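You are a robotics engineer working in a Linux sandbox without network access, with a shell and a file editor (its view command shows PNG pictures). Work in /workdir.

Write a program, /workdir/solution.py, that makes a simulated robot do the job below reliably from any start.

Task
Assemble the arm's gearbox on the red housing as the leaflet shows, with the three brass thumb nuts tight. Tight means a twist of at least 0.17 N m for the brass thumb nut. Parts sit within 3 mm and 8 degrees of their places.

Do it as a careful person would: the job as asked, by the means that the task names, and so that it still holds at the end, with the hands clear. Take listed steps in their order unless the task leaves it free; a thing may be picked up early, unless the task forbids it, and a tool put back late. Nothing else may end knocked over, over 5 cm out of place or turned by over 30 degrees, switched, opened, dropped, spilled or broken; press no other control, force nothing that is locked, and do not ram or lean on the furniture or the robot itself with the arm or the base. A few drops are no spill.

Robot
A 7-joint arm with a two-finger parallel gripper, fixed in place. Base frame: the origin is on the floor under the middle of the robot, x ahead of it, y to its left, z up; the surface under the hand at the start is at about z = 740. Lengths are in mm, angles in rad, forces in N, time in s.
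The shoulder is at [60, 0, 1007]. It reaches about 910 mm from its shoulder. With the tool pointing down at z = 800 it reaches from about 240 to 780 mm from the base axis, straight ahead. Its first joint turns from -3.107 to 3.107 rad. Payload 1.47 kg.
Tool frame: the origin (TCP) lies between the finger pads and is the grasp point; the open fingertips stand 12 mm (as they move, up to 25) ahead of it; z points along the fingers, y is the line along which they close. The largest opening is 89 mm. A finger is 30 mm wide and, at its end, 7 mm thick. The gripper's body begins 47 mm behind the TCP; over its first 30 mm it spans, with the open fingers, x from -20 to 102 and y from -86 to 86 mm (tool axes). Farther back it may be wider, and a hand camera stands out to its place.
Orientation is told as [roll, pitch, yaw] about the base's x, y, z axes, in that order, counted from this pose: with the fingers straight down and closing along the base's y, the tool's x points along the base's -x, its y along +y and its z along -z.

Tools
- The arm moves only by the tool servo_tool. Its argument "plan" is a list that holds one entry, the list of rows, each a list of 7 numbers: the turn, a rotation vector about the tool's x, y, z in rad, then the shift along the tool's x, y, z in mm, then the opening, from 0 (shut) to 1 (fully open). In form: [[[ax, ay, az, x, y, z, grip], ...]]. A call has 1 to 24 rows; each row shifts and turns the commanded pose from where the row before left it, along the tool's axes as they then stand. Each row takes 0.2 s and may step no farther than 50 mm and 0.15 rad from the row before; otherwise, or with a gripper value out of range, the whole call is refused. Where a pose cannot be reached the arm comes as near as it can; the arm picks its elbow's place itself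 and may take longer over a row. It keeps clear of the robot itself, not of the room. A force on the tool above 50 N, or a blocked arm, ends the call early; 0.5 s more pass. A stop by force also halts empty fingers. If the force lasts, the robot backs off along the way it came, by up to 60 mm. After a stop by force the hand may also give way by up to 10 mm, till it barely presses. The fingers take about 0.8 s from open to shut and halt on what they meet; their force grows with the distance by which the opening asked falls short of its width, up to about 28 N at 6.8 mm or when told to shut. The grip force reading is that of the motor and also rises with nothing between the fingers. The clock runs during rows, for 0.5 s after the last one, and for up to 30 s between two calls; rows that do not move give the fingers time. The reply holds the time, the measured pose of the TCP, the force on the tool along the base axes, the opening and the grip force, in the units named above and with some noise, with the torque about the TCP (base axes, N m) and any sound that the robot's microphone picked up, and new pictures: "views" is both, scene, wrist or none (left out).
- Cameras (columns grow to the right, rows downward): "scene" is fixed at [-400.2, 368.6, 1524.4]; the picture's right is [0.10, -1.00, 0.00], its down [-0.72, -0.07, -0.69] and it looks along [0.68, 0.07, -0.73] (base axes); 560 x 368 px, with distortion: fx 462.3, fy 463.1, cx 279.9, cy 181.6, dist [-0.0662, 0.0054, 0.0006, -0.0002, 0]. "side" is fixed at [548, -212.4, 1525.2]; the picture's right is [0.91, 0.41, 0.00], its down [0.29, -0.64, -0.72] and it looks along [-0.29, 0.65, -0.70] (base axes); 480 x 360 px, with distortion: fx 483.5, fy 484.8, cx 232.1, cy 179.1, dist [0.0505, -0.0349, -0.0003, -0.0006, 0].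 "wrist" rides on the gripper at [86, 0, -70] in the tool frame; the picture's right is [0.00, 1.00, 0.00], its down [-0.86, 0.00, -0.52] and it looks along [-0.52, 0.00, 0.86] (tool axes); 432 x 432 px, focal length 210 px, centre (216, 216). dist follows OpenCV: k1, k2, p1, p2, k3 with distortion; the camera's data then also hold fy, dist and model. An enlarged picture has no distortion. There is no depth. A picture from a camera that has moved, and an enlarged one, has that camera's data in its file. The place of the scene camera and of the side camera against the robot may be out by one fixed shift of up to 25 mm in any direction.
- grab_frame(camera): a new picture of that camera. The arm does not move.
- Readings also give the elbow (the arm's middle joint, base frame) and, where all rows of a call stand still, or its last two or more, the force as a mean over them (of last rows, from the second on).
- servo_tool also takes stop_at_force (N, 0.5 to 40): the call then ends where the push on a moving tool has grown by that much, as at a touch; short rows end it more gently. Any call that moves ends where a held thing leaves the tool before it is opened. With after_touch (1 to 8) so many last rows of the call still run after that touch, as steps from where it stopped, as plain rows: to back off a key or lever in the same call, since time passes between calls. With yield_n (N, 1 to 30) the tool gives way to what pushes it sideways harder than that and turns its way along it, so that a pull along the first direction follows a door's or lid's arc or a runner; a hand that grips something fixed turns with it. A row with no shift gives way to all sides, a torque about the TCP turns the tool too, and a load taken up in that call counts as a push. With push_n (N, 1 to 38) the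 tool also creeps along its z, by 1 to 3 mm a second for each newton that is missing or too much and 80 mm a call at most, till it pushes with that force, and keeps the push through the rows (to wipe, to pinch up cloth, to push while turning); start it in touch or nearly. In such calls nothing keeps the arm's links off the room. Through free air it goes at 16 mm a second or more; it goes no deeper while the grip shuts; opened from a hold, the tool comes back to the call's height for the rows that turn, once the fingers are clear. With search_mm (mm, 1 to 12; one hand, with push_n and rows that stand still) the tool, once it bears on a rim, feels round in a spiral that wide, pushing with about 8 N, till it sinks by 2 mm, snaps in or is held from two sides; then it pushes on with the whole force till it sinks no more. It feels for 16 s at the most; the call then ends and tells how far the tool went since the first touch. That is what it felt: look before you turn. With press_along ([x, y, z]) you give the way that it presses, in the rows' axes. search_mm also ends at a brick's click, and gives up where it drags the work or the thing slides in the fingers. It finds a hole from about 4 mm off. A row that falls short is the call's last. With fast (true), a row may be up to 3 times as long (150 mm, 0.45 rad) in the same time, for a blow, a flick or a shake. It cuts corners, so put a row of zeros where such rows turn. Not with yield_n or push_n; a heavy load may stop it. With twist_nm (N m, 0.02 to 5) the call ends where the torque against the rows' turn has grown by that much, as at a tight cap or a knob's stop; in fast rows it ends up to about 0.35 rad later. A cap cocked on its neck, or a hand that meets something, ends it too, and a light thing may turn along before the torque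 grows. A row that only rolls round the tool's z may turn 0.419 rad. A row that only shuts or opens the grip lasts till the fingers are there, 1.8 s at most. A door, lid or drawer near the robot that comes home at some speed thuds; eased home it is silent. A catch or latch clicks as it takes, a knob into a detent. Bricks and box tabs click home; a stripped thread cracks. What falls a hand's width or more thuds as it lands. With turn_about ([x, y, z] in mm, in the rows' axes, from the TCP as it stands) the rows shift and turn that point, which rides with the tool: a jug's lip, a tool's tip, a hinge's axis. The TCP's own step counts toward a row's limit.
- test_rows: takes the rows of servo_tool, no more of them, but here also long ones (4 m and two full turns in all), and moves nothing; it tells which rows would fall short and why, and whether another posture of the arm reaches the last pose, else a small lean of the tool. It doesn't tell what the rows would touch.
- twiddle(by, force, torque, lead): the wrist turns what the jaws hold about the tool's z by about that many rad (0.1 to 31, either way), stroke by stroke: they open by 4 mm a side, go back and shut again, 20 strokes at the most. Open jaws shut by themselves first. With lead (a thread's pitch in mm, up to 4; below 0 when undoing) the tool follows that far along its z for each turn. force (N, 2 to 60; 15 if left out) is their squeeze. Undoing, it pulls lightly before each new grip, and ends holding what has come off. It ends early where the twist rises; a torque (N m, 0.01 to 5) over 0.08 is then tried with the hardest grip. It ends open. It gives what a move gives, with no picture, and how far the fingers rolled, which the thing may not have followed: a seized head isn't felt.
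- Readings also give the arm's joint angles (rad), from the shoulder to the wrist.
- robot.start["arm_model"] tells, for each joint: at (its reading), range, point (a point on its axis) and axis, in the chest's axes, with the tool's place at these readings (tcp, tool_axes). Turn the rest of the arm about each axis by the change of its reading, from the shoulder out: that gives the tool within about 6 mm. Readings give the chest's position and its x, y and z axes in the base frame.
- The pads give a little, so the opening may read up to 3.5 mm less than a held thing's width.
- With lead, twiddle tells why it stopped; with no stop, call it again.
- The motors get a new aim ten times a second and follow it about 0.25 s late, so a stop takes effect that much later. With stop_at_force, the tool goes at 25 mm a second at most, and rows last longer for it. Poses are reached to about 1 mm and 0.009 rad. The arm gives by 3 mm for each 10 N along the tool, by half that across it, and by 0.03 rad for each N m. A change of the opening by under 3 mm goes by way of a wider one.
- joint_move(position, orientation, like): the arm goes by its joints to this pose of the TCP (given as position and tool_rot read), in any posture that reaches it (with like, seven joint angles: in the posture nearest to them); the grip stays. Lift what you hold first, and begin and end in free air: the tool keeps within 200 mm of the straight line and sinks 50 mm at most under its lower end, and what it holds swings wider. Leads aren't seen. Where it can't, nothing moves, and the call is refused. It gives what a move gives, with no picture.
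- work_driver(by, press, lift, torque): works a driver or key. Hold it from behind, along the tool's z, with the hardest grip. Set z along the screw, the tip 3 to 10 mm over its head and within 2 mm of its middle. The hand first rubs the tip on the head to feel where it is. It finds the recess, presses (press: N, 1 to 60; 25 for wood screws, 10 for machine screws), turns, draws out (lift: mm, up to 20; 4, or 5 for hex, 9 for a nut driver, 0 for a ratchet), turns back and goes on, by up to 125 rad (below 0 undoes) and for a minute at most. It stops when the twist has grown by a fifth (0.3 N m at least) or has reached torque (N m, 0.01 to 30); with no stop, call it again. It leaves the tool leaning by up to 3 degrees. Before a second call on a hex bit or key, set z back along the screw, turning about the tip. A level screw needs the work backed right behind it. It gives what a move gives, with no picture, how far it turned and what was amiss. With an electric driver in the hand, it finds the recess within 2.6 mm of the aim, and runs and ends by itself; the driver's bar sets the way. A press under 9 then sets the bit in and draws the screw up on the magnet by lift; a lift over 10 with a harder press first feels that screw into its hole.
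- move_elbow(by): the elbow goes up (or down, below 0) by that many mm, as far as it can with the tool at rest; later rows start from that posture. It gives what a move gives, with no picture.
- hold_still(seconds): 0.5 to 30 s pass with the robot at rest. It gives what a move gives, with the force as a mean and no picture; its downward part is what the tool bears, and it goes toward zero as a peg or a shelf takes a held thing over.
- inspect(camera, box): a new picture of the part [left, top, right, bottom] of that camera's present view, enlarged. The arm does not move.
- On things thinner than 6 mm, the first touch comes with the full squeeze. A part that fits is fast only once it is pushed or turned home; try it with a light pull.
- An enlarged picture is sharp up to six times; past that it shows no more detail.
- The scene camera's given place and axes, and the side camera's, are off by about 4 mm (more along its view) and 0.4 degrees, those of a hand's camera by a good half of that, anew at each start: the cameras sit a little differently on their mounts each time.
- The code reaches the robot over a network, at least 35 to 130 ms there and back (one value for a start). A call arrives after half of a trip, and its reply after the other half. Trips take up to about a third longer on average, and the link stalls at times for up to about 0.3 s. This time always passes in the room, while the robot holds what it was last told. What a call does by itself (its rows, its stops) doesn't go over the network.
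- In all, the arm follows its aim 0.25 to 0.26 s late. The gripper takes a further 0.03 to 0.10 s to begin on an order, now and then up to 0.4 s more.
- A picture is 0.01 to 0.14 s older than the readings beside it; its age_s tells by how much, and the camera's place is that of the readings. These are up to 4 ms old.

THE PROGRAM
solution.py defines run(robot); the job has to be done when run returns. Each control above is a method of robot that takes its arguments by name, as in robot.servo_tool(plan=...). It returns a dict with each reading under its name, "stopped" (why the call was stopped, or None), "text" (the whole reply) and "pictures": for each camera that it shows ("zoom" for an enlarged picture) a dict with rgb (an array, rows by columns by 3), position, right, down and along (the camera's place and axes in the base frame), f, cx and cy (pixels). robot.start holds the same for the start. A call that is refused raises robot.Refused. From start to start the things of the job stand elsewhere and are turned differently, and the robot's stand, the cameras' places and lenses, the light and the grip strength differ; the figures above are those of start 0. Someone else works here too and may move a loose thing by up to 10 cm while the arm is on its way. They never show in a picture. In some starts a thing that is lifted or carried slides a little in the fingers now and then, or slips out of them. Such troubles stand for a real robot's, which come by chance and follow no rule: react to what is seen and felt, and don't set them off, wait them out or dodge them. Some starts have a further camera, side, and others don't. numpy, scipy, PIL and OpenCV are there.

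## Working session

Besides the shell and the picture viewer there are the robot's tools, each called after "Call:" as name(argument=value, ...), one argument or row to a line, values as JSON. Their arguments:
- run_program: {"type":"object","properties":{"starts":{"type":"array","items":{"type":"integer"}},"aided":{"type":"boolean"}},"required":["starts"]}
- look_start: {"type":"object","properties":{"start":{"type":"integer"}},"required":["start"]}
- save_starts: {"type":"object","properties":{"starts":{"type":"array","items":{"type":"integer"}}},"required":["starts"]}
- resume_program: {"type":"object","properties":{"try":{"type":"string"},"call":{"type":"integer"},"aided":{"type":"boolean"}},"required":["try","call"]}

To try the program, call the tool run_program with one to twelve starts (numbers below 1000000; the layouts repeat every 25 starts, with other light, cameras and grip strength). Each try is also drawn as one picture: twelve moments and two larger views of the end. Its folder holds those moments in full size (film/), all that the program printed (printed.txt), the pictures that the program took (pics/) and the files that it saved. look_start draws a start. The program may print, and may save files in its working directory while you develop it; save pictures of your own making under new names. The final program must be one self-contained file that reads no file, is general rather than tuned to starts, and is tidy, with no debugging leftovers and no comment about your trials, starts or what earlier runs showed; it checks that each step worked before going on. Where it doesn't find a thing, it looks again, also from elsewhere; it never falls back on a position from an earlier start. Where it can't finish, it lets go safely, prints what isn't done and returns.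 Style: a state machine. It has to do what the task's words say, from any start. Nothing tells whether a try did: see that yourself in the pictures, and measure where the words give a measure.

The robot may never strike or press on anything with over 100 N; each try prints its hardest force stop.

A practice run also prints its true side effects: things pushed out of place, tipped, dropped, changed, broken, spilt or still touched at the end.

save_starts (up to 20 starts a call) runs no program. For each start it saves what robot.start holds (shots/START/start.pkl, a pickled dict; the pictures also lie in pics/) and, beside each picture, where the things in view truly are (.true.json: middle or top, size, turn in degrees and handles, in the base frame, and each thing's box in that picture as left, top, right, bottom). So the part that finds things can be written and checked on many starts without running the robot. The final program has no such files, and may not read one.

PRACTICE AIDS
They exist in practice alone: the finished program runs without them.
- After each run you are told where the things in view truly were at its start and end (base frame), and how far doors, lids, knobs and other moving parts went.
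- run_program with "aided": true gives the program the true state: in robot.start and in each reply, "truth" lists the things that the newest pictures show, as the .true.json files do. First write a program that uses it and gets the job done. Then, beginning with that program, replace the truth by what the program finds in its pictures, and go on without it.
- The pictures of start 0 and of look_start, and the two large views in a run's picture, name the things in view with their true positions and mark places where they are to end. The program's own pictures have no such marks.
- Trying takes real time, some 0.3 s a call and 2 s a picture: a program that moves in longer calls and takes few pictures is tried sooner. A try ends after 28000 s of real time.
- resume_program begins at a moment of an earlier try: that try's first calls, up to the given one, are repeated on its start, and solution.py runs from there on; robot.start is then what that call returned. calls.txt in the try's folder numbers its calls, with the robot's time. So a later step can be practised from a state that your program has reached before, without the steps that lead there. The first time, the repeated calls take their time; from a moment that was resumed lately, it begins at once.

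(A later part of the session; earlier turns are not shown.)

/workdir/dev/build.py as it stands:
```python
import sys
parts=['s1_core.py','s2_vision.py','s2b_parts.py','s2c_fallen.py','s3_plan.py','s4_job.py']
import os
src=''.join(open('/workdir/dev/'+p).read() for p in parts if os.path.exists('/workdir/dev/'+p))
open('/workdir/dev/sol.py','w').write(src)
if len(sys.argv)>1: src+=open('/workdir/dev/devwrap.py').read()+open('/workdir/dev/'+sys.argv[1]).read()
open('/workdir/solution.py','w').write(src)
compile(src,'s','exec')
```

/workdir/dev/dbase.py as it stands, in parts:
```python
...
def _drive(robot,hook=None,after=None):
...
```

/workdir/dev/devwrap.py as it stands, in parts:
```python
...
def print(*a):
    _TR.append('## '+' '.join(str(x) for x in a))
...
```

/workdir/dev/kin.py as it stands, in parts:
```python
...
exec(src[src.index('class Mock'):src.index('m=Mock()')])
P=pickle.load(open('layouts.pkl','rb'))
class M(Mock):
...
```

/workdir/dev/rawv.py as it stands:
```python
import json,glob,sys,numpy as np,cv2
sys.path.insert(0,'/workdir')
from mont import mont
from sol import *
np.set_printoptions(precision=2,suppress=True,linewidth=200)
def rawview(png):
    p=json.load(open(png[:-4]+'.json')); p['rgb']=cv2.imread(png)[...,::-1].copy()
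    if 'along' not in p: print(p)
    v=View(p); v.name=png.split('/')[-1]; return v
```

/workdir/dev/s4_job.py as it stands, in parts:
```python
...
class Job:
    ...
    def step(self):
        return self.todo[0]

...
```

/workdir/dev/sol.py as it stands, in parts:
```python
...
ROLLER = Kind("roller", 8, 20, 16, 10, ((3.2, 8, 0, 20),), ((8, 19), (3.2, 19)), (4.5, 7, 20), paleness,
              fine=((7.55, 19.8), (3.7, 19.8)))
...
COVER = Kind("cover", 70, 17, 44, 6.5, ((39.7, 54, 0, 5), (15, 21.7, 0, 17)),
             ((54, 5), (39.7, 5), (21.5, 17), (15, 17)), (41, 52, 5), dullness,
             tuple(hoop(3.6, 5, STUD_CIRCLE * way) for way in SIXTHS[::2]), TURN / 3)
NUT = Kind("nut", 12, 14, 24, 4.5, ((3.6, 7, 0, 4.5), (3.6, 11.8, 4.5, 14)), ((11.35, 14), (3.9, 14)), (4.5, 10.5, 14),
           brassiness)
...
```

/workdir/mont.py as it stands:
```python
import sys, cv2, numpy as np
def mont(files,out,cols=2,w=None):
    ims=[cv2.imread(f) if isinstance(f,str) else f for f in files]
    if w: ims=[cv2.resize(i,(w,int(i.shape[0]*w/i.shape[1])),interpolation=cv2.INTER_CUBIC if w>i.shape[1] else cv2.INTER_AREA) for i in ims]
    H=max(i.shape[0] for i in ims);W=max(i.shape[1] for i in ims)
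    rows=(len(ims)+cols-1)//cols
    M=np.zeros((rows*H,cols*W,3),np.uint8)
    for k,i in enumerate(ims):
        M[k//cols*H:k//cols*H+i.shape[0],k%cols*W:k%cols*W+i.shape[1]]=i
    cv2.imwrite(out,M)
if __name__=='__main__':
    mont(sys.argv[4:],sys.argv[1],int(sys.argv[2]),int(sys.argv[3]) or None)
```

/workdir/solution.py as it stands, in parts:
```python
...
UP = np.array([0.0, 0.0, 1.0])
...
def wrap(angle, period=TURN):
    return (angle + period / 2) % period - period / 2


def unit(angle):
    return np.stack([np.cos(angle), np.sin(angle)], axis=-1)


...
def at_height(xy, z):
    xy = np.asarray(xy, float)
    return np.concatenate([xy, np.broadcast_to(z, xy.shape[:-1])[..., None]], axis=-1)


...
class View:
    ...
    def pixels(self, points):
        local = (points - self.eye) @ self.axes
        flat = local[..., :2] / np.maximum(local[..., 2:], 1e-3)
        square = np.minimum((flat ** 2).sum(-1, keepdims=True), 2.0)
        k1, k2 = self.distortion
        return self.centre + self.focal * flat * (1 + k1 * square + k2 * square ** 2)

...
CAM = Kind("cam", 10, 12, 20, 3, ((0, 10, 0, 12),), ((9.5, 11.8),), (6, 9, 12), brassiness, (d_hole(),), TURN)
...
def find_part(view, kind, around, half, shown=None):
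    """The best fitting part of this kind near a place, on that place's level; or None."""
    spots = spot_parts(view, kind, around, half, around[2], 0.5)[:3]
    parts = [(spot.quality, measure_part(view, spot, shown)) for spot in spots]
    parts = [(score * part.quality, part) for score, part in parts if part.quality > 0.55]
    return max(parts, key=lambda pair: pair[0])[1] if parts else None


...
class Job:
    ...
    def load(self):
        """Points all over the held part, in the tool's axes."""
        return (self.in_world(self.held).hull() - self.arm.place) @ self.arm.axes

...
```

View /workdir/tmp.png

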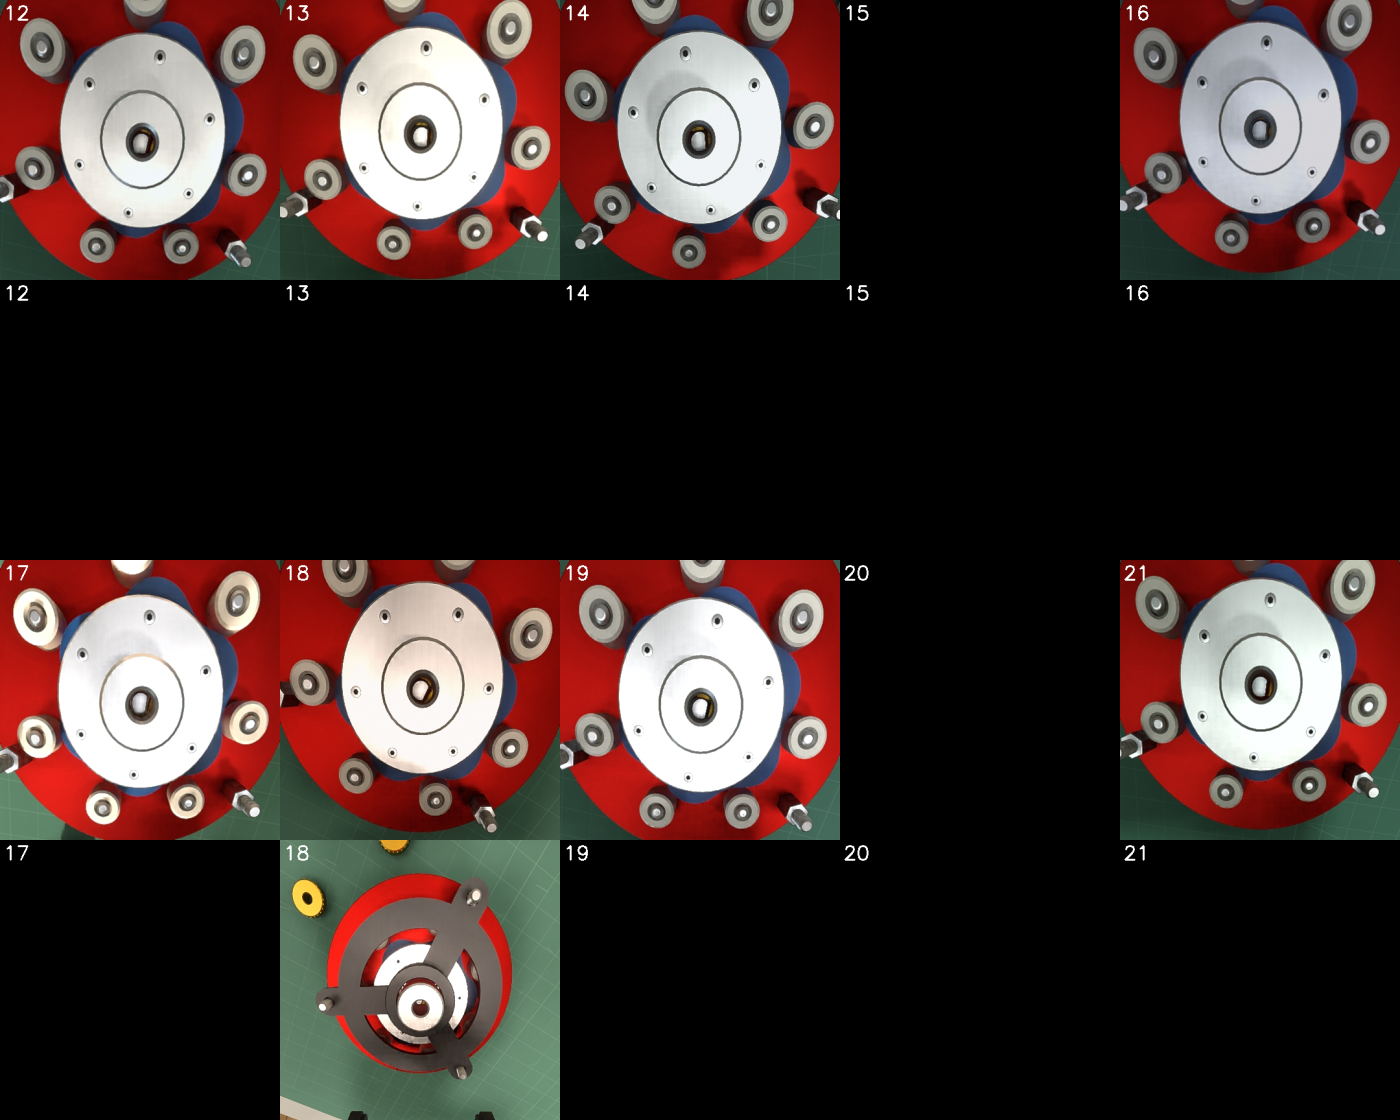

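Call:
run_program(
  starts=[45,22,23,24,37,39,42,44,130,136],
  aided=false,
)

```text
start 45: the program ran to its end; ended at 1251 s after 381 calls; force stops 0; side effects: none; picture: runs/023_start45/film.png
truly, at the start (base frame, mm): brass cam middle [310.0, 345.0, 746.0], turned -28.0 degrees; ball bearing middle [288.0, 607.0, 746.0], turned -151.0 degrees; lobed disc middle [447.0, 177.0, 749.0], turned 82.0 degrees; roller middle [318.0, 414.0, 750.0], turned -106.0 degrees; roller middle [355.0, 323.0, 750.0], turned -61.0 degrees; roller middle [478.0, 501.0, 750.0], turned -160.0 degrees; roller middle [389.0, 291.0, 750.0], turned 78.0 degrees; roller middle [457.0, 754.0, 750.0], turned 111.0 degrees; roller middle [399.0, 762.0, 750.0], turned -80.0 degrees; roller middle [199.0, 404.0, 750.0], turned 107.0 degrees; output flange middle [521.0, 96.0, 764.0], turned 124.0 degrees; spoked cover middle [572.0, 346.0, 748.0], turned 12.0 degrees; brass thumb nut middle [258.0, 693.0, 747.0], turned -14.0 degrees; brass thumb nut middle [409.0, 522.0, 747.0], turned 70.0 degrees; brass thumb nut middle [447.0, 571.0, 747.0], turned -144.0 degrees
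truly, at the end (base frame, mm): brass cam middle [411.0, 406.0, 804.0], turned -44.0 degrees; ball bearing middle [410.0, 406.0, 804.0], turned -150.0 degrees; lobed disc middle [410.0, 406.0, 807.0], turned 17.0 degrees; roller middle [433.0, 448.0, 808.0], turned 88.0 degrees; roller middle [394.0, 452.0, 808.0], turned -37.0 degrees; roller middle [454.0, 414.0, 808.0], turned -175.0 degrees; roller middle [441.0, 376.0, 808.0], turned 101.0 degrees; roller middle [403.0, 363.0, 808.0], turned 9.0 degrees; roller middle [370.0, 384.0, 808.0], turned -94.0 degrees; roller middle [365.0, 424.0, 808.0], turned 34.0 degrees; output flange middle [409.0, 409.0, 824.0], turned 136.0 degrees; spoked cover middle [401.0, 411.0, 829.0], turned 75.0 degrees; brass thumb nut middle [424.0, 350.0, 833.0], turned -78.0 degrees; brass thumb nut middle [452.0, 452.0, 833.0], turned 41.0 degrees; brass thumb nut middle [350.0, 424.0, 833.0], turned 135.0 degrees
truly, parts that move: teal mailer left inner wall turns from 90 (shut) to 0 (open) degrees: -0 at the start, -0 to -0 on the way, -0 at the end; teal mailer left front ear turns from 90 (shut) to 0 (open) degrees: -0 at the start, -0 to -0 on the way, -0 at the end; teal mailer left lid wing turns from 90 (shut) to 0 (open) degrees: 0 at the start, 0 to 0 on the way, 0 at the end

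start 22: the program ran to its end; ended at 1244 s after 377 calls; force stops 0; side effects: none; picture: runs/023_start22/film.png
truly, at the start (base frame, mm): brass cam middle [372.0, -557.0, 746.0], turned 155.0 degrees; ball bearing middle [84.0, -616.0, 746.0], turned -56.0 degrees; lobed disc middle [87.0, -427.0, 749.0], turned 62.0 degrees; roller middle [314.0, -365.0, 750.0], turned -110.0 degrees; roller middle [279.0, -416.0, 750.0], turned -4.0 degrees; roller middle [508.0, -609.0, 750.0], turned 115.0 degrees; roller middle [326.0, -632.0, 750.0], turned -167.0 degrees; roller middle [234.0, -391.0, 750.0], turned -107.0 degrees; roller middle [273.0, -629.0, 750.0], turned 94.0 degrees; roller middle [286.0, -483.0, 750.0], turned -40.0 degrees; output flange middle [-149.0, -349.0, 764.0], turned -64.0 degrees; spoked cover middle [-33.0, -638.0, 748.0], turned 1.0 degrees; brass thumb nut middle [418.0, -563.0, 747.0], turned 24.0 degrees; brass thumb nut middle [402.0, -673.0, 747.0], turned -7.0 degrees; brass thumb nut middle [164.0, -686.0, 747.0], turned -59.0 degrees
truly, at the end (base frame, mm): brass cam middle [197.0, -528.0, 804.0], turned 179.0 degrees; ball bearing middle [197.0, -528.0, 804.0], turned -42.0 degrees; lobed disc middle [197.0, -528.0, 807.0], turned 0.0 degrees; roller middle [210.0, -483.0, 808.0], turned -135.0 degrees; roller middle [242.0, -548.0, 808.0], turned -20.0 degrees; roller middle [171.0, -492.0, 808.0], turned 154.0 degrees; roller middle [211.0, -573.0, 808.0], turned 139.0 degrees; roller middle [241.0, -508.0, 808.0], turned 177.0 degrees; roller middle [171.0, -564.0, 808.0], turned 63.0 degrees; roller middle [154.0, -528.0, 808.0], turned -81.0 degrees; output flange middle [200.0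, -528.0, 824.0], turned -60.0 degrees; spoked cover middle [194.0, -524.0, 829.0], turned 60.0 degrees; brass thumb nut middle [253.0, -498.0, 833.0], turned -34.0 degrees; brass thumb nut middle [147.0, -497.0, 833.0], turned -55.0 degrees; brass thumb nut middle [200.0, -589.0, 833.0], turned 68.0 degrees
truly, parts that move: teal mailer left inner wall turns from 90 (shut) to 0 (open) degrees: -0 at the start, -0 to -0 on the way, -0 at the end; teal mailer left lid wing turns from 90 (shut) to 0 (open) degrees: 0 at the start, 0 to 0 on the way, 0 at the end
roller: it slipped out of the fingers
roller: stopped in row 1: the held thing left the tool; the commanded pose is now the measured one

start 23: the program ran to its end; ended at 1197 s after 353 calls; force stops 0; side effects: none; picture: runs/023_start23/film.png
truly, at the start (base frame, mm): brass cam middle [282.0, 232.0, 746.0], turned -3.0 degrees; ball bearing middle [481.0, 388.0, 746.0], turned 108.0 degrees; lobed disc middle [523.0, -56.0, 749.0], turned 0.0 degrees; roller middle [448.0, 330.0, 750.0], turned -109.0 degrees; roller middle [611.0, 196.0, 750.0], turned 121.0 degrees; roller middle [703.0, 376.0, 750.0], turned -2.0 degrees; roller middle [554.0, 446.0, 750.0], turned 39.0 degrees; roller middle [319.0, 276.0, 750.0], turned -79.0 degrees; roller middle [492.0, 444.0, 750.0], turned 16.0 degrees; roller middle [436.0, 417.0, 750.0], turned -18.0 degrees; output flange middle [399.0, -88.0, 764.0], turned 105.0 degrees; spoked cover middle [353.0, 123.0, 748.0], turned 107.0 degrees; brass thumb nut middle [457.0, 497.0, 747.0], turned 71.0 degrees; brass thumb nut middle [403.0, 281.0, 747.0], turned 88.0 degrees; brass thumb nut middle [698.0, 478.0, 747.0], turned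 -67.0 degrees
truly, at the end (base frame, mm): brass cam middle [478.0, 197.0, 804.0], turned -89.0 degrees; ball bearing middle [478.0, 198.0, 804.0], turned 113.0 degrees; lobed disc middle [478.0, 198.0, 807.0], turned 30.0 degrees; roller middle [514.0, 172.0, 808.0], turned 179.0 degrees; roller middle [478.0, 154.0, 808.0], turned 176.0 degrees; roller middle [442.0, 172.0, 808.0], turned 35.0 degrees; roller middle [433.0, 210.0, 808.0], turned 10.0 degrees; roller middle [523.0, 210.0, 808.0], turned -157.0 degrees; roller middle [458.0, 242.0, 808.0], turned -77.0 degrees; roller middle [498.0, 242.0, 808.0], turned -30.0 degrees; output flange middle [478.0, 201.0, 824.0], turned 151.0 degrees; spoked cover middle [474.0, 193.0, 829.0], turned 150.0 degrees; brass thumb nut middle [447.0, 253.0, 833.0], turned 24.0 degrees; brass thumb nut middle [539.0, 200.0, 833.0], turned -31.0 degrees; brass thumb nut middle [447.0, 147.0, 833.0], turned -123.0 degrees
truly, parts that move: teal mailer left inner wall turns from 90 (shut) to 0 (open) degrees: -0 at the start, -0 to -0 on the way, -0 at the end; teal mailer left front ear turns from 90 (shut) to 0 (open) degrees: -0 at the start, -0 to -0 on the way, -0 at the end; teal mailer left lid wing turns from 90 (shut) to 0 (open) degrees: 0 at the start, 0 to 0 on the way, 0 at the end

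start 24: the program ran to its end; ended at 1190 s after 354 calls; force stops 0; side effects: none; picture: runs/023_start24/film.png
truly, at the start (base frame, mm): brass cam middle [680.0, 77.0, 746.0], turned 152.0 degrees; ball bearing middle [599.0, 205.0, 746.0], turned -167.0 degrees; lobed disc middle [373.0, 75.0, 749.0], turned -36.0 degrees; roller middle [430.0, 181.0, 750.0], turned -82.0 degrees; roller middle [462.0, 416.0, 750.0], turned 74.0 degrees; roller middle [407.0, 394.0, 750.0], turned 157.0 degrees; roller middle [460.0, 469.0, 750.0], turned -74.0 degrees; roller middle [410.0, 259.0, 750.0], turned 40.0 degrees; roller middle [640.0, 312.0, 750.0], turned 50.0 degrees; roller middle [472.0, 252.0, 750.0], turned 130.0 degrees; output flange middle [508.0, 50.0, 764.0], turned -51.0 degrees; spoked cover middle [577.0, -131.0, 748.0], turned -37.0 degrees; brass thumb nut middle [390.0, 460.0, 747.0], turned -78.0 degrees; brass thumb nut middle [747.0, 326.0, 747.0], turned -164.0 degrees; brass thumb nut middle [357.0, 362.0, 747.0], turned -140.0 degrees
truly, at the end (base frame, mm): brass cam middle [528.0, 147.0, 804.0], turned -87.0 degrees; lobed disc middle [529.0, 148.0, 807.0], turned -31.0 degrees; roller middle [528.0, 104.0, 808.0], turned 178.0 degrees; roller middle [483.0, 160.0, 808.0], turned 45.0 degrees; roller middle [508.0, 192.0, 808.0], turned 62.0 degrees; roller middle [492.0, 122.0, 808.0], turned -42.0 degrees; roller middle [548.0, 192.0, 808.0], turned 30.0 degrees; roller middle [573.0, 160.0, 808.0], turned -10.0 degrees; roller middle [564.0, 122.0, 808.0], turned 26.0 degrees; output flange middle [528.0, 150.0, 824.0], turned 29.0 degrees; spoked cover middle [524.0, 157.0, 829.0], turned 30.0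 degrees; brass thumb nut middle [497.0, 97.0, 833.0], turned -155.0 degrees; brass thumb nut middle [589.0, 150.0, 833.0], turned 140.0 degrees; brass thumb nut middle [498.0, 203.0, 833.0], turned 159.0 degrees
truly, parts that move: teal mailer left inner wall turns from 90 (shut) to 0 (open) degrees: -0 at the start, -0 to -0 on the way, -0 at the end; teal mailer left front ear turns from 90 (shut) to 0 (open) degrees: -0 at the start, -0 to -0 on the way, -0 at the end; teal mailer left lid wing turns from 90 (shut) to 0 (open) degrees: 0 at the start, 0 to 0 on the way, 0 at the end

start 37: the program ran to its end; ended at 1364 s after 422 calls; force stops 0; side effects: none; picture: runs/023_start37/film.png
truly, at the start (base frame, mm): brass cam middle [541.0, -311.0, 746.0], turned -52.0 degrees; ball bearing middle [655.0, -182.0, 746.0], turned -55.0 degrees; lobed disc middle [221.0, -288.0, 749.0], turned 153.0 degrees; roller middle [551.0, -194.0, 750.0], turned 75.0 degrees; roller middle [408.0, -115.0, 750.0], turned 95.0 degrees; roller middle [318.0, -177.0, 750.0], turned 40.0 degrees; roller middle [352.0, -256.0, 750.0], turned -118.0 degrees; roller middle [504.0, 37.0, 750.0], turned 3.0 degrees; roller middle [611.0, -67.0, 750.0], turned 101.0 degrees; roller middle [616.0, -202.0, 750.0], turned 56.0 degrees; output flange middle [114.0, -346.0, 764.0], turned -70.0 degrees; spoked cover middle [366.0, -427.0, 748.0], turned 64.0 degrees; brass thumb nut middle [370.0, -187.0, 747.0], turned -68.0 degrees; brass thumb nut middle [559.0, 13.0, 747.0], turned -25.0 degrees; brass thumb nut middle [472.0, -354.0, 747.0], turned 18.0 degrees
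truly, at the end (base frame, mm): brass cam middle [442.0, -235.0, 804.0], turned -132.0 degrees; ball bearing middle [442.0, -235.0, 804.0], turned -81.0 degrees; lobed disc middle [442.0, -235.0, 807.0], turned -135.0 degrees; roller middle [449.0, -277.0, 808.0], turned -16.0 degrees; roller middle [487.0, -217.0, 808.0], turned -37.0 degrees; roller middle [459.0, -189.0, 808.0], turned -21.0 degrees; roller middle [411.0, -265.0, 808.0], turned -110.0 degrees; roller middle [398.0, -227.0, 808.0], turned 50.0 degrees; roller middle [420.0, -193.0, 808.0], turned 77.0 degrees; roller middle [483.0, -257.0, 808.0], turned -7.0 degrees; output flange middle [444.0, -232.0, 824.0], turned -14.0 degrees; spoked cover middle [437.0, -235.0, 829.0], turned 105.0 degrees; brass thumb nut middle [460.0, -173.0, 833.0], turned 13.0 degrees; brass thumb nut middle [385.0, -248.0, 833.0], turned -91.0 degrees; brass thumb nut middle [487.0, -275.0, 833.0], turned 2.0 degrees
truly, parts that move: teal mailer left inner wall turns from 90 (shut) to 0 (open) degrees: -0 at the start, -0 to -0 on the way, -0 at the end
roller: it slipped out of the fingers
roller: stopped in row 1: the held thing left the tool; the commanded pose is now the measured one
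roller: it slipped out of the fingers

start 39: the program ran to its end; ended at 1119 s after 320 calls; force stops 0; side effects: none; picture: runs/023_start39/film.png
truly, at the start (base frame, mm): brass cam middle [479.0, 238.0, 746.0], turned 4.0 degrees; ball bearing middle [249.0, 384.0, 746.0], turned 39.0 degrees; lobed disc middle [437.0, 144.0, 749.0], turned -125.0 degrees; roller middle [418.0, 252.0, 750.0], turned -177.0 degrees; roller middle [308.0, 426.0, 750.0], turned 114.0 degrees; roller middle [521.0, 215.0, 750.0], turned 20.0 degrees; roller middle [450.0, 430.0, 750.0], turned -6.0 degrees; roller middle [383.0, 274.0, 750.0], turned 35.0 degrees; roller middle [466.0, 598.0, 750.0], turned -95.0 degrees; roller middle [382.0, 460.0, 750.0], turned -76.0 degrees; output flange middle [570.0, 60.0, 764.0], turned 111.0 degrees; spoked cover middle [591.0, 274.0, 748.0], turned -48.0 degrees; brass thumb nut middle [536.0, 484.0, 747.0], turned -95.0 degrees; brass thumb nut middle [386.0, 603.0, 747.0], turned 4.0 degrees; brass thumb nut middle [196.0, 434.0, 747.0], turned -63.0 degrees
truly, at the end (base frame, mm): brass cam middle [482.0, 336.0, 804.0], turned -50.0 degrees; ball bearing middle [482.0, 336.0, 804.0], turned 15.0 degrees; lobed disc middle [482.0, 337.0, 807.0], turned -46.0 degrees; roller middle [436.0, 353.0, 808.0], turned 139.0 degrees; roller middle [441.0, 313.0, 808.0], turned 93.0 degrees; roller middle [512.0, 305.0, 808.0], turned -109.0 degrees; roller middle [525.0, 343.0, 808.0], turned -89.0 degrees; roller middle [464.0, 382.0, 808.0], turned -70.0 degrees; roller middle [474.0, 292.0, 808.0], turned -156.0 degrees; roller middle [504.0, 377.0, 808.0], turned -116.0 degrees; output flange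 middle [480.0, 338.0, 824.0], turned 135.0 degrees; spoked cover middle [485.0, 343.0, 829.0], turned -45.0 degrees; brass thumb nut middle [523.0, 381.0, 833.0], turned -167.0 degrees; brass thumb nut middle [495.0, 279.0, 833.0], turned -58.0 degrees; brass thumb nut middle [421.0, 354.0, 833.0], turned -124.0 degrees
truly, parts that move: teal mailer left inner wall turns from 90 (shut) to 0 (open) degrees: -0 at the start, -0 to -0 on the way, -0 at the end

start 42: the program ran to its end; ended at 1359 s after 445 calls; force stops 0; side effects: none; picture: runs/023_start42/film.png
truly, at the start (base frame, mm): brass cam middle [401.0, -650.0, 746.0], turned -117.0 degrees; ball bearing middle [372.0, -402.0, 746.0], turned -87.0 degrees; lobed disc middle [13.0, -401.0, 749.0], turned -144.0 degrees; roller middle [310.0, -536.0, 750.0], turned -56.0 degrees; roller middle [342.0, -696.0, 750.0], turned 57.0 degrees; roller middle [166.0, -686.0, 750.0], turned -105.0 degrees; roller middle [114.0, -704.0, 750.0], turned 161.0 degrees; roller middle [197.0, -633.0, 750.0], turned -158.0 degrees; roller middle [213.0, -678.0, 750.0], turned 39.0 degrees; roller middle [350.0, -446.0, 750.0], turned 125.0 degrees; output flange middle [-109.0, -376.0, 764.0], turned 36.0 degrees; spoked cover middle [-52.0, -582.0, 748.0], turned -41.0 degrees; brass thumb nut middle [69.0, -583.0, 747.0], turned 127.0 degrees; brass thumb nut middle [102.0, -359.0, 747.0], turned 94.0 degrees; brass thumb nut middle [184.0, -416.0, 747.0], turned 45.0 degrees
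truly, at the end (base frame, mm): brass cam middle [147.0, -528.0, 804.0], turned 179.0 degrees; ball bearing middle [147.0, -528.0, 804.0], turned -92.0 degrees; lobed disc middle [147.0, -528.0, 807.0], turned 120.0 degrees; roller middle [192.0, -548.0, 808.0], turned -134.0 degrees; roller middle [121.0, -492.0, 808.0], turned -25.0 degrees; roller middle [121.0, -564.0, 808.0], turned -177.0 degrees; roller middle [160.0, -483.0, 808.0], turned -180.0 degrees; roller middle [104.0, -528.0, 808.0], turned -96.0 degrees; roller middle [160.0, -573.0, 808.0], turned -42.0 degrees; roller middle [192.0, -508.0, 808.0], turned 44.0 degrees; output flange middle [150.0, -528.0, 824.0], turned 60.0 degrees; spoked cover middle [157.0, -524.0, 829.0], turned -60.0 degrees; brass thumb nut middle [150.0, -589.0, 833.0], turned 168.0 degrees; brass thumb nut middle [97.0, -498.0, 833.0], turned 72.0 degrees; brass thumb nut middle [203.0, -497.0, 833.0], turned 161.0 degrees
truly, parts that move: teal mailer left inner wall turns from 90 (shut) to 0 (open) degrees: -0 at the start, -0 to -0 on the way, -0 at the end
roller: it slipped out of the fingers
roller: stopped in row 1: the held thing left the tool; the commanded pose is now the measured one
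roller: it is not where it was
nut: it slipped out of the fingers

start 44: the program ran to its end; ended at 1206 s after 370 calls; force stops 1, the hardest at 50 N; side effects: none; picture: runs/023_start44/film.png
truly, at the start (base frame, mm): brass cam middle [495.0, 354.0, 746.0], turned 20.0 degrees; ball bearing middle [326.0, 219.0, 746.0], turned 112.0 degrees; lobed disc middle [316.0, -26.0, 749.0], turned 61.0 degrees; roller middle [513.0, -59.0, 750.0], turned -108.0 degrees; roller middle [351.0, 85.0, 750.0], turned -177.0 degrees; roller middle [324.0, 386.0, 750.0], turned 4.0 degrees; roller middle [466.0, 259.0, 750.0], turned -136.0 degrees; roller middle [483.0, 190.0, 750.0], turned -171.0 degrees; roller middle [534.0, 37.0, 750.0], turned -25.0 degrees; roller middle [627.0, 308.0, 750.0], turned 154.0 degrees; output flange middle [424.0, -152.0, 764.0], turned -131.0 degrees; spoked cover middle [558.0, -178.0, 748.0], turned -172.0 degrees; brass thumb nut middle [702.0, 323.0, 747.0], turned -122.0 degrees; brass thumb nut middle [409.0, 392.0, 747.0], turned -89.0 degrees; brass thumb nut middle [410.0, 252.0, 747.0], turned 160.0 degrees
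truly, at the end (base frame, mm): brass cam middle [478.0, 97.0, 804.0], turned -90.0 degrees; ball bearing middle [478.0, 98.0, 804.0], turned 92.0 degrees; lobed disc middle [478.0, 98.0, 807.0], turned 90.0 degrees; roller middle [458.0, 142.0, 808.0], turned -147.0 degrees; roller middle [498.0, 142.0, 808.0], turned -162.0 degrees; roller middle [442.0, 72.0, 808.0], turned 27.0 degrees; roller middle [523.0, 110.0, 808.0], turned 164.0 degrees; roller middle [514.0, 72.0, 808.0], turned 86.0 degrees; roller middle [478.0, 54.0, 808.0], turned 29.0 degrees; roller middle [433.0, 111.0, 808.0], turned 139.0 degrees; output flange middle [478.0, 100.0, 824.0], turned -89.0 degrees; spoked cover middle [474.0, 93.0, 829.0], turned 150.0 degrees; brass thumb nut middle [447.0, 47.0, 833.0], turned 174.0 degrees; brass thumb nut middle [447.0, 153.0, 833.0], turned -151.0 degrees; brass thumb nut middle [539.0, 100.0, 833.0], turned 102.0 degrees
truly, parts that move: teal mailer left inner wall turns from 90 (shut) to 0 (open) degrees: -0 at the start, -0 to -0 on the way, -0 at the end; teal mailer left outer wall turns from 90 (shut) to 0 (open) degrees: -0 at the start, -0 to -0 on the way, -0 at the end; teal mailer left lid wing turns from 90 (shut) to 0 (open) degrees: 0 at the start, 0 to 0 on the way, 0 at the end
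bearing: it is not where it was

start 130: the program ran to its end; ended at 1327 s after 423 calls; force stops 0; side effects: none; picture: runs/023_start130/film.png
truly, at the start (base frame, mm): brass cam middle [528.0, 618.0, 746.0], turned -120.0 degrees; ball bearing middle [352.0, 764.0, 746.0], turned 115.0 degrees; lobed disc middle [358.0, 389.0, 749.0], turned -81.0 degrees; roller middle [596.0, 411.0, 750.0], turned 39.0 degrees; roller middle [275.0, 557.0, 750.0], turned -78.0 degrees; roller middle [266.0, 673.0, 750.0], turned -33.0 degrees; roller middle [560.0, 463.0, 750.0], turned -174.0 degrees; roller middle [388.0, 637.0, 750.0], turned 121.0 degrees; roller middle [288.0, 437.0, 750.0], turned -151.0 degrees; roller middle [365.0, 558.0, 750.0], turned -44.0 degrees; output flange middle [561.0, 264.0, 764.0], turned 48.0 degrees; spoked cover middle [675.0, 345.0, 748.0], turned -47.0 degrees; brass thumb nut middle [186.0, 574.0, 747.0], turned 131.0 degrees; brass thumb nut middle [235.0, 753.0, 747.0], turned 93.0 degrees; brass thumb nut middle [434.0, 748.0, 747.0], turned -57.0 degrees
truly, at the end (base frame, mm): brass cam middle [446.0, 513.0, 804.0], turned -46.0 degrees; ball bearing middle [446.0, 512.0, 804.0], turned -175.0 degrees; lobed disc middle [446.0, 512.0, 807.0], turned -104.0 degrees; roller middle [405.0, 490.0, 808.0], turned 57.0 degrees; roller middle [429.0, 558.0, 808.0], turned -73.0 degrees; roller middle [439.0, 469.0, 808.0], turned 20.0 degrees; roller middle [477.0, 482.0, 808.0], turned 102.0 degrees; roller middle [468.0, 553.0, 808.0], turned 74.0 degrees; roller middle [401.0, 530.0, 808.0], turned 144.0 degrees; roller middle [490.0, 520.0, 808.0], turned -164.0 degrees; output flange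 middle [444.0, 515.0, 824.0], turned 76.0 degrees; spoked cover middle [450.0, 520.0, 829.0], turned -45.0 degrees; brass thumb nut middle [385.0, 531.0, 833.0], turned 79.0 degrees; brass thumb nut middle [460.0, 456.0, 833.0], turned 41.0 degrees; brass thumb nut middle [487.0, 558.0, 833.0], turned -160.0 degrees
truly, parts that move: teal mailer left inner wall turns from 90 (shut) to 0 (open) degrees: -0 at the start, -0 to -0 on the way, -0 at the end
disc: it slipped out of the fingers
cover: it slipped out of the fingers

start 136: the program ran to its end; ended at 1500 s after 443 calls; force stops 0; side effects: none; picture: runs/023_start136/film.png
truly, at the start (base frame, mm): brass cam middle [496.0, 190.0, 746.0], turned 97.0 degrees; ball bearing middle [542.0, 107.0, 746.0], turned -87.0 degrees; lobed disc middle [309.0, -79.0, 749.0], turned -77.0 degrees; roller middle [464.0, 135.0, 750.0], turned 100.0 degrees; roller middle [321.0, 147.0, 750.0], turned 30.0 degrees; roller middle [539.0, 151.0, 750.0], turned -69.0 degrees; roller middle [368.0, 128.0, 750.0], turned -44.0 degrees; roller middle [307.0, 235.0, 750.0], turned -146.0 degrees; roller middle [230.0, 255.0, 750.0], turned 13.0 degrees; roller middle [488.0, 272.0, 750.0], turned 78.0 degrees; output flange middle [289.0, -269.0, 764.0], turned -30.0 degrees; spoked cover middle [473.0, -126.0, 748.0], turned -110.0 degrees; brass thumb nut middle [450.0, 181.0, 747.0], turned -41.0 degrees; brass thumb nut middle [351.0, 18.0, 747.0], turned -46.0 degrees; brass thumb nut middle [574.0, 248.0, 747.0], turned -54.0 degrees; folded club t-shirt middle [288.0, 563.0, 771.0], turned -89.0 degrees
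truly, at the end (base frame, mm): brass cam middle [428.0, 47.0, 804.0], turned -92.0 degrees; ball bearing middle [427.0, 47.0, 804.0], turned -122.0 degrees; lobed disc middle [427.0, 48.0, 807.0], turned -86.0 degrees; roller middle [428.0, 4.0, 808.0], turned 102.0 degrees; roller middle [448.0, 92.0, 808.0], turned 47.0 degrees; roller middle [473.0, 61.0, 808.0], turned -118.0 degrees; roller middle [464.0, 22.0, 808.0], turned 180.0 degrees; roller middle [408.0, 91.0, 808.0], turned 118.0 degrees; roller middle [392.0, 21.0, 808.0], turned 61.0 degrees; roller middle [383.0, 60.0, 808.0], turned 53.0 degrees; output flange middle [428.0, 51.0, 824.0], turned 33.0 degrees; spoked cover middle [436.0, 51.0, 829.0], turned -90.0 degrees; brass thumb nut middle [489.0, 50.0, 833.0], turned -117.0 degrees; brass thumb nut middle [397.0, 103.0, 833.0], turned 10.0 degrees; brass thumb nut middle [398.0, -3.0, 833.0], turned -130.0 degrees; folded club t-shirt middle [288.0, 563.0, 771.0], turned -89.0 degrees
truly, parts that move: teal mailer left inner wall turns from 90 (shut) to 0 (open) degrees: -0 at the start, -0 to -0 on the way, -0 at the end
cam: it is not where it was
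cover: it slipped out of the fingers
cover: it slipped out of the fingers
nut: it slipped out of the fingers
```

```bash
cd /workdir/dev; cp /workdir/solution.py /workdir/dev/good023.py; grep -v -E "^[0-9]+ [0-9.]+ s (servo_tool|inspect|grab_frame|twiddle|hold_still|joint_move)$" ../runs/023_start44/calls.txt | head -20; cat ../runs/023_start44/printed.txt
cat > an15.py <<'E'
from rawv import *
END={'021':{12:-137,13:-45,14:-45,15:-44,16:-46,17:170,18:-98,19:-91,20:-46,21:-42},'023':{45:-44,22:179,23:-89,24:-87,37:-132,39:-50,42:179,44:-90,130:-46,136:-92}}
import pickle; P=pickle.load(open('layouts.pkl','rb')); M={n:P[n][0] for n in P}; M.update({22:(200,-528),23:(478,200),24:(528,150)})
ims=[]
for r,E in END.items():
  for n,e in E.items():
    mid=np.array(M[n%25],float); nom=np.radians(round(e/45)*45); out=[]
    for f in sorted(glob.glob(f'/workdir/runs/{r}_start{n}/pics/*_zoom.png'))[:45]:
        v=rawview(f); T=at_height(mid+3*unit(nom),798.); px=v.pixels((T+12*UP)[None])[0]
        if (abs(px-216)<90).all() and v.focal[0]>900:
            p=find_part(v,CAM,T,8)
            if p and p.quality>.5:
                out.append(f'{v.name[:3]}:{np.degrees(wrap(p.turn-nom)):.1f}/q{p.quality:.2f}/z{v.eye[2]:.0f}')
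                if n in(17,18,39): im=v.image.astype('u1')[...,::-1].copy(); ims.append(cv2.putText(im,f'{n} '+out[-1][:9],(5,30),0,1,(255,255,255),2))
    print(r,n,'end',round(np.degrees(wrap(np.radians(e)-nom))),out)
mont(ims,'/workdir/tmp.png',4,330)
E
OMP_NUM_THREADS=1 python3 an15.py
```

```text
bearing: it is not where it was
021 12 end -2 ['066:5.4/q0.63/z959', '069:-1.5/q0.76/z972', '089:3.7/q0.71/z958']
021 13 end 0 ['064:-2.2/q0.66/z958', '067:-1.3/q0.83/z972', '086:5.2/q0.72/z958']
021 14 end 0 ['063:2.9/q0.66/z959', '065:-0.4/q0.86/z971']
021 15 end 1 ['094:4.9/q0.73/z958', '097:-0.8/q0.85/z971', '115:15.9/q0.59/z958']
021 16 end -1 ['066:6.5/q0.67/z958', '069:8.6/q0.70/z971', '089:4.1/q0.66/z957']
021 17 end -10 ['089:-9.2/q0.74/z958', '091:-10.6/q0.78/z973']
021 18 end -8 ['070:4.6/q0.71/z956', '073:-0.9/q0.85/z970', '094:9.5/q0.66/z958']
021 19 end -1 ['072:-1.9/q0.69/z959', '075:-2.2/q0.84/z971', '097:10.2/q0.67/z959']
021 20 end -1 ['063:5.6/q0.65/z958', '065:-1.2/q0.83/z971', '084:-5.8/q0.71/z958']
021 21 end 3 ['070:0.9/q0.66/z959', '073:-2.4/q0.78/z973', '092:10.3/q0.62/z959']
023 45 end 1 ['093:5.4/q0.77/z958', '095:-2.6/q0.87/z971', '115:1.7/q0.65/z960']
023 22 end -1 ['064:-6.7/q0.70/z959', '067:-1.5/q0.85/z971', '086:7.8/q0.65/z959']
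023 23 end 1 ['085:6.8/q0.65/z958', '087:0.2/q0.83/z972', '106:-4.5/q0.56/z960']
023 24 end 3 ['092:-2.0/q0.69/z958', '095:-2.1/q0.87/z971', '115:4.9/q0.65/z960', '149:178.3/q0.67/z931']
023 37 end 3 ['066:0.6/q0.64/z958', '068:1.3/q0.83/z972', '088:-7.8/q0.60/z959']
023 39 end -5 ['066:1.6/q0.72/z957', '068:2.6/q0.78/z971', '089:-0.5/q0.70/z957']
023 42 end -1 ['081:1.2/q0.63/z959', '083:-2.0/q0.83/z973', '103:-12.1/q0.60/z958']
023 44 end 0 ['085:-0.6/q0.69/z958', '087:-1.9/q0.85/z969', '130:-20.5/q0.57/z958']
023 130 end -1 ['084:2.2/q0.69/z958', '086:-2.2/q0.90/z970', '123:3.4/q0.72/z958']
023 136 end -2 ['094:-1.5/q0.76/z958', '098:-2.5/q0.84/z971', '116:0.3/q0.62/z958']
```

View /workdir/tmp.png

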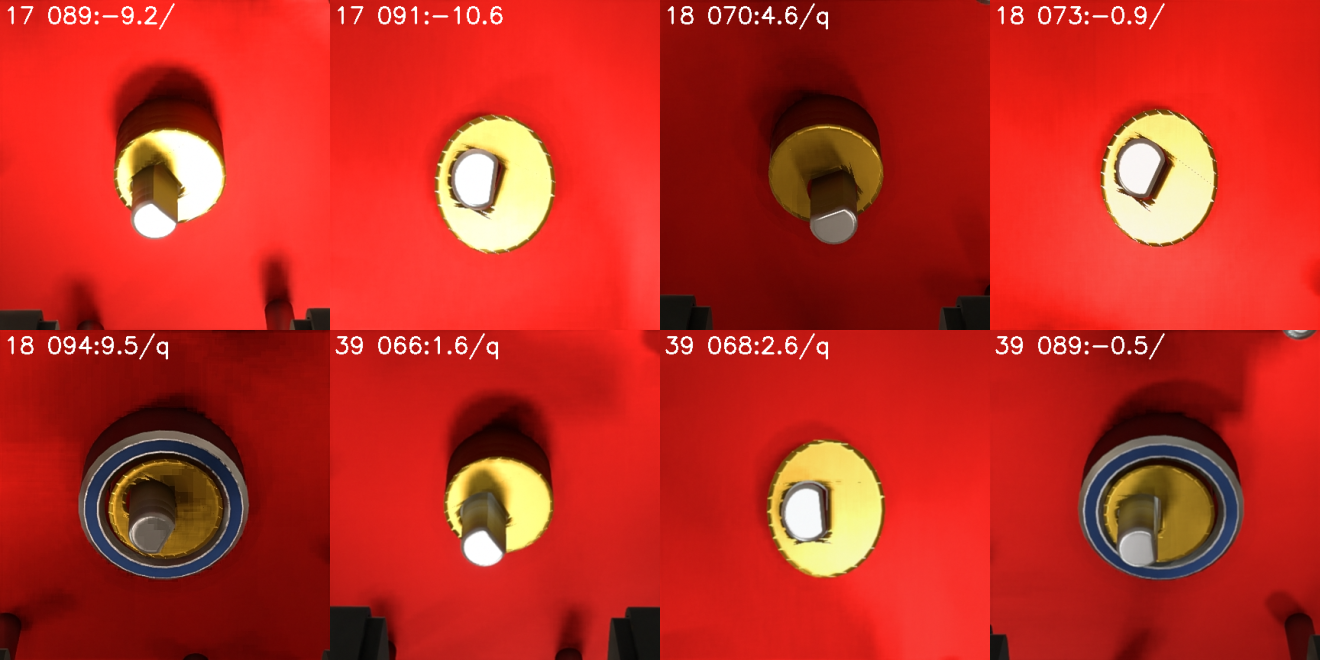

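```bash
cd /workdir/dev; cat > d6x.py <<'E'
def run(robot):
    full=abs(robot.start['truth'][0]['centre'][0]-495)<1.5 if robot.start.get('truth') else False
    def hook(job,rec,state):
        if state==job.choose and job.todo and job.step.kind is COVER and not full: job.todo=[]
        if state in(job.check_hold,job.release,job.check_height) and job.step.kind is not NUT and (job.step.kind is not ROLLER or state==job.check_height):
            t=rec.tag; rec.tag='extra '+t; rec.grab_frame(camera='wrist'); rec.tag=t
    _drive(robot,hook)
E
cat dbase.py d6x.py > d6.py; python3 build.py d6.py; python3 - <<'E'
import json
for f in ('scene','side','wrist'): print(json.load(open(f'/workdir/shots/19/pics/000_{f}.true.json'))['things'][0]['name'],json.load(open(f'/workdir/shots/19/pics/000_{f}.true.json'))['things'][0]['centre'])
E
tail -22 dbase.py | head -5
```

```text
brass cam [495.0, 354.0, 746.0]
brass cam [495.0, 354.0, 746.0]
brass cam [495.0, 354.0, 746.0]
    rec=_Rec(robot); job=Job(rec); _JOB.append(job); ex={}
    orig=job.advance
    def advance(state):
        rec.tag=state.__name__+' '+(job.part.kind.name if job.part else '')
        _TR.append('==== '+rec.tag); n=len(_TR)
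```

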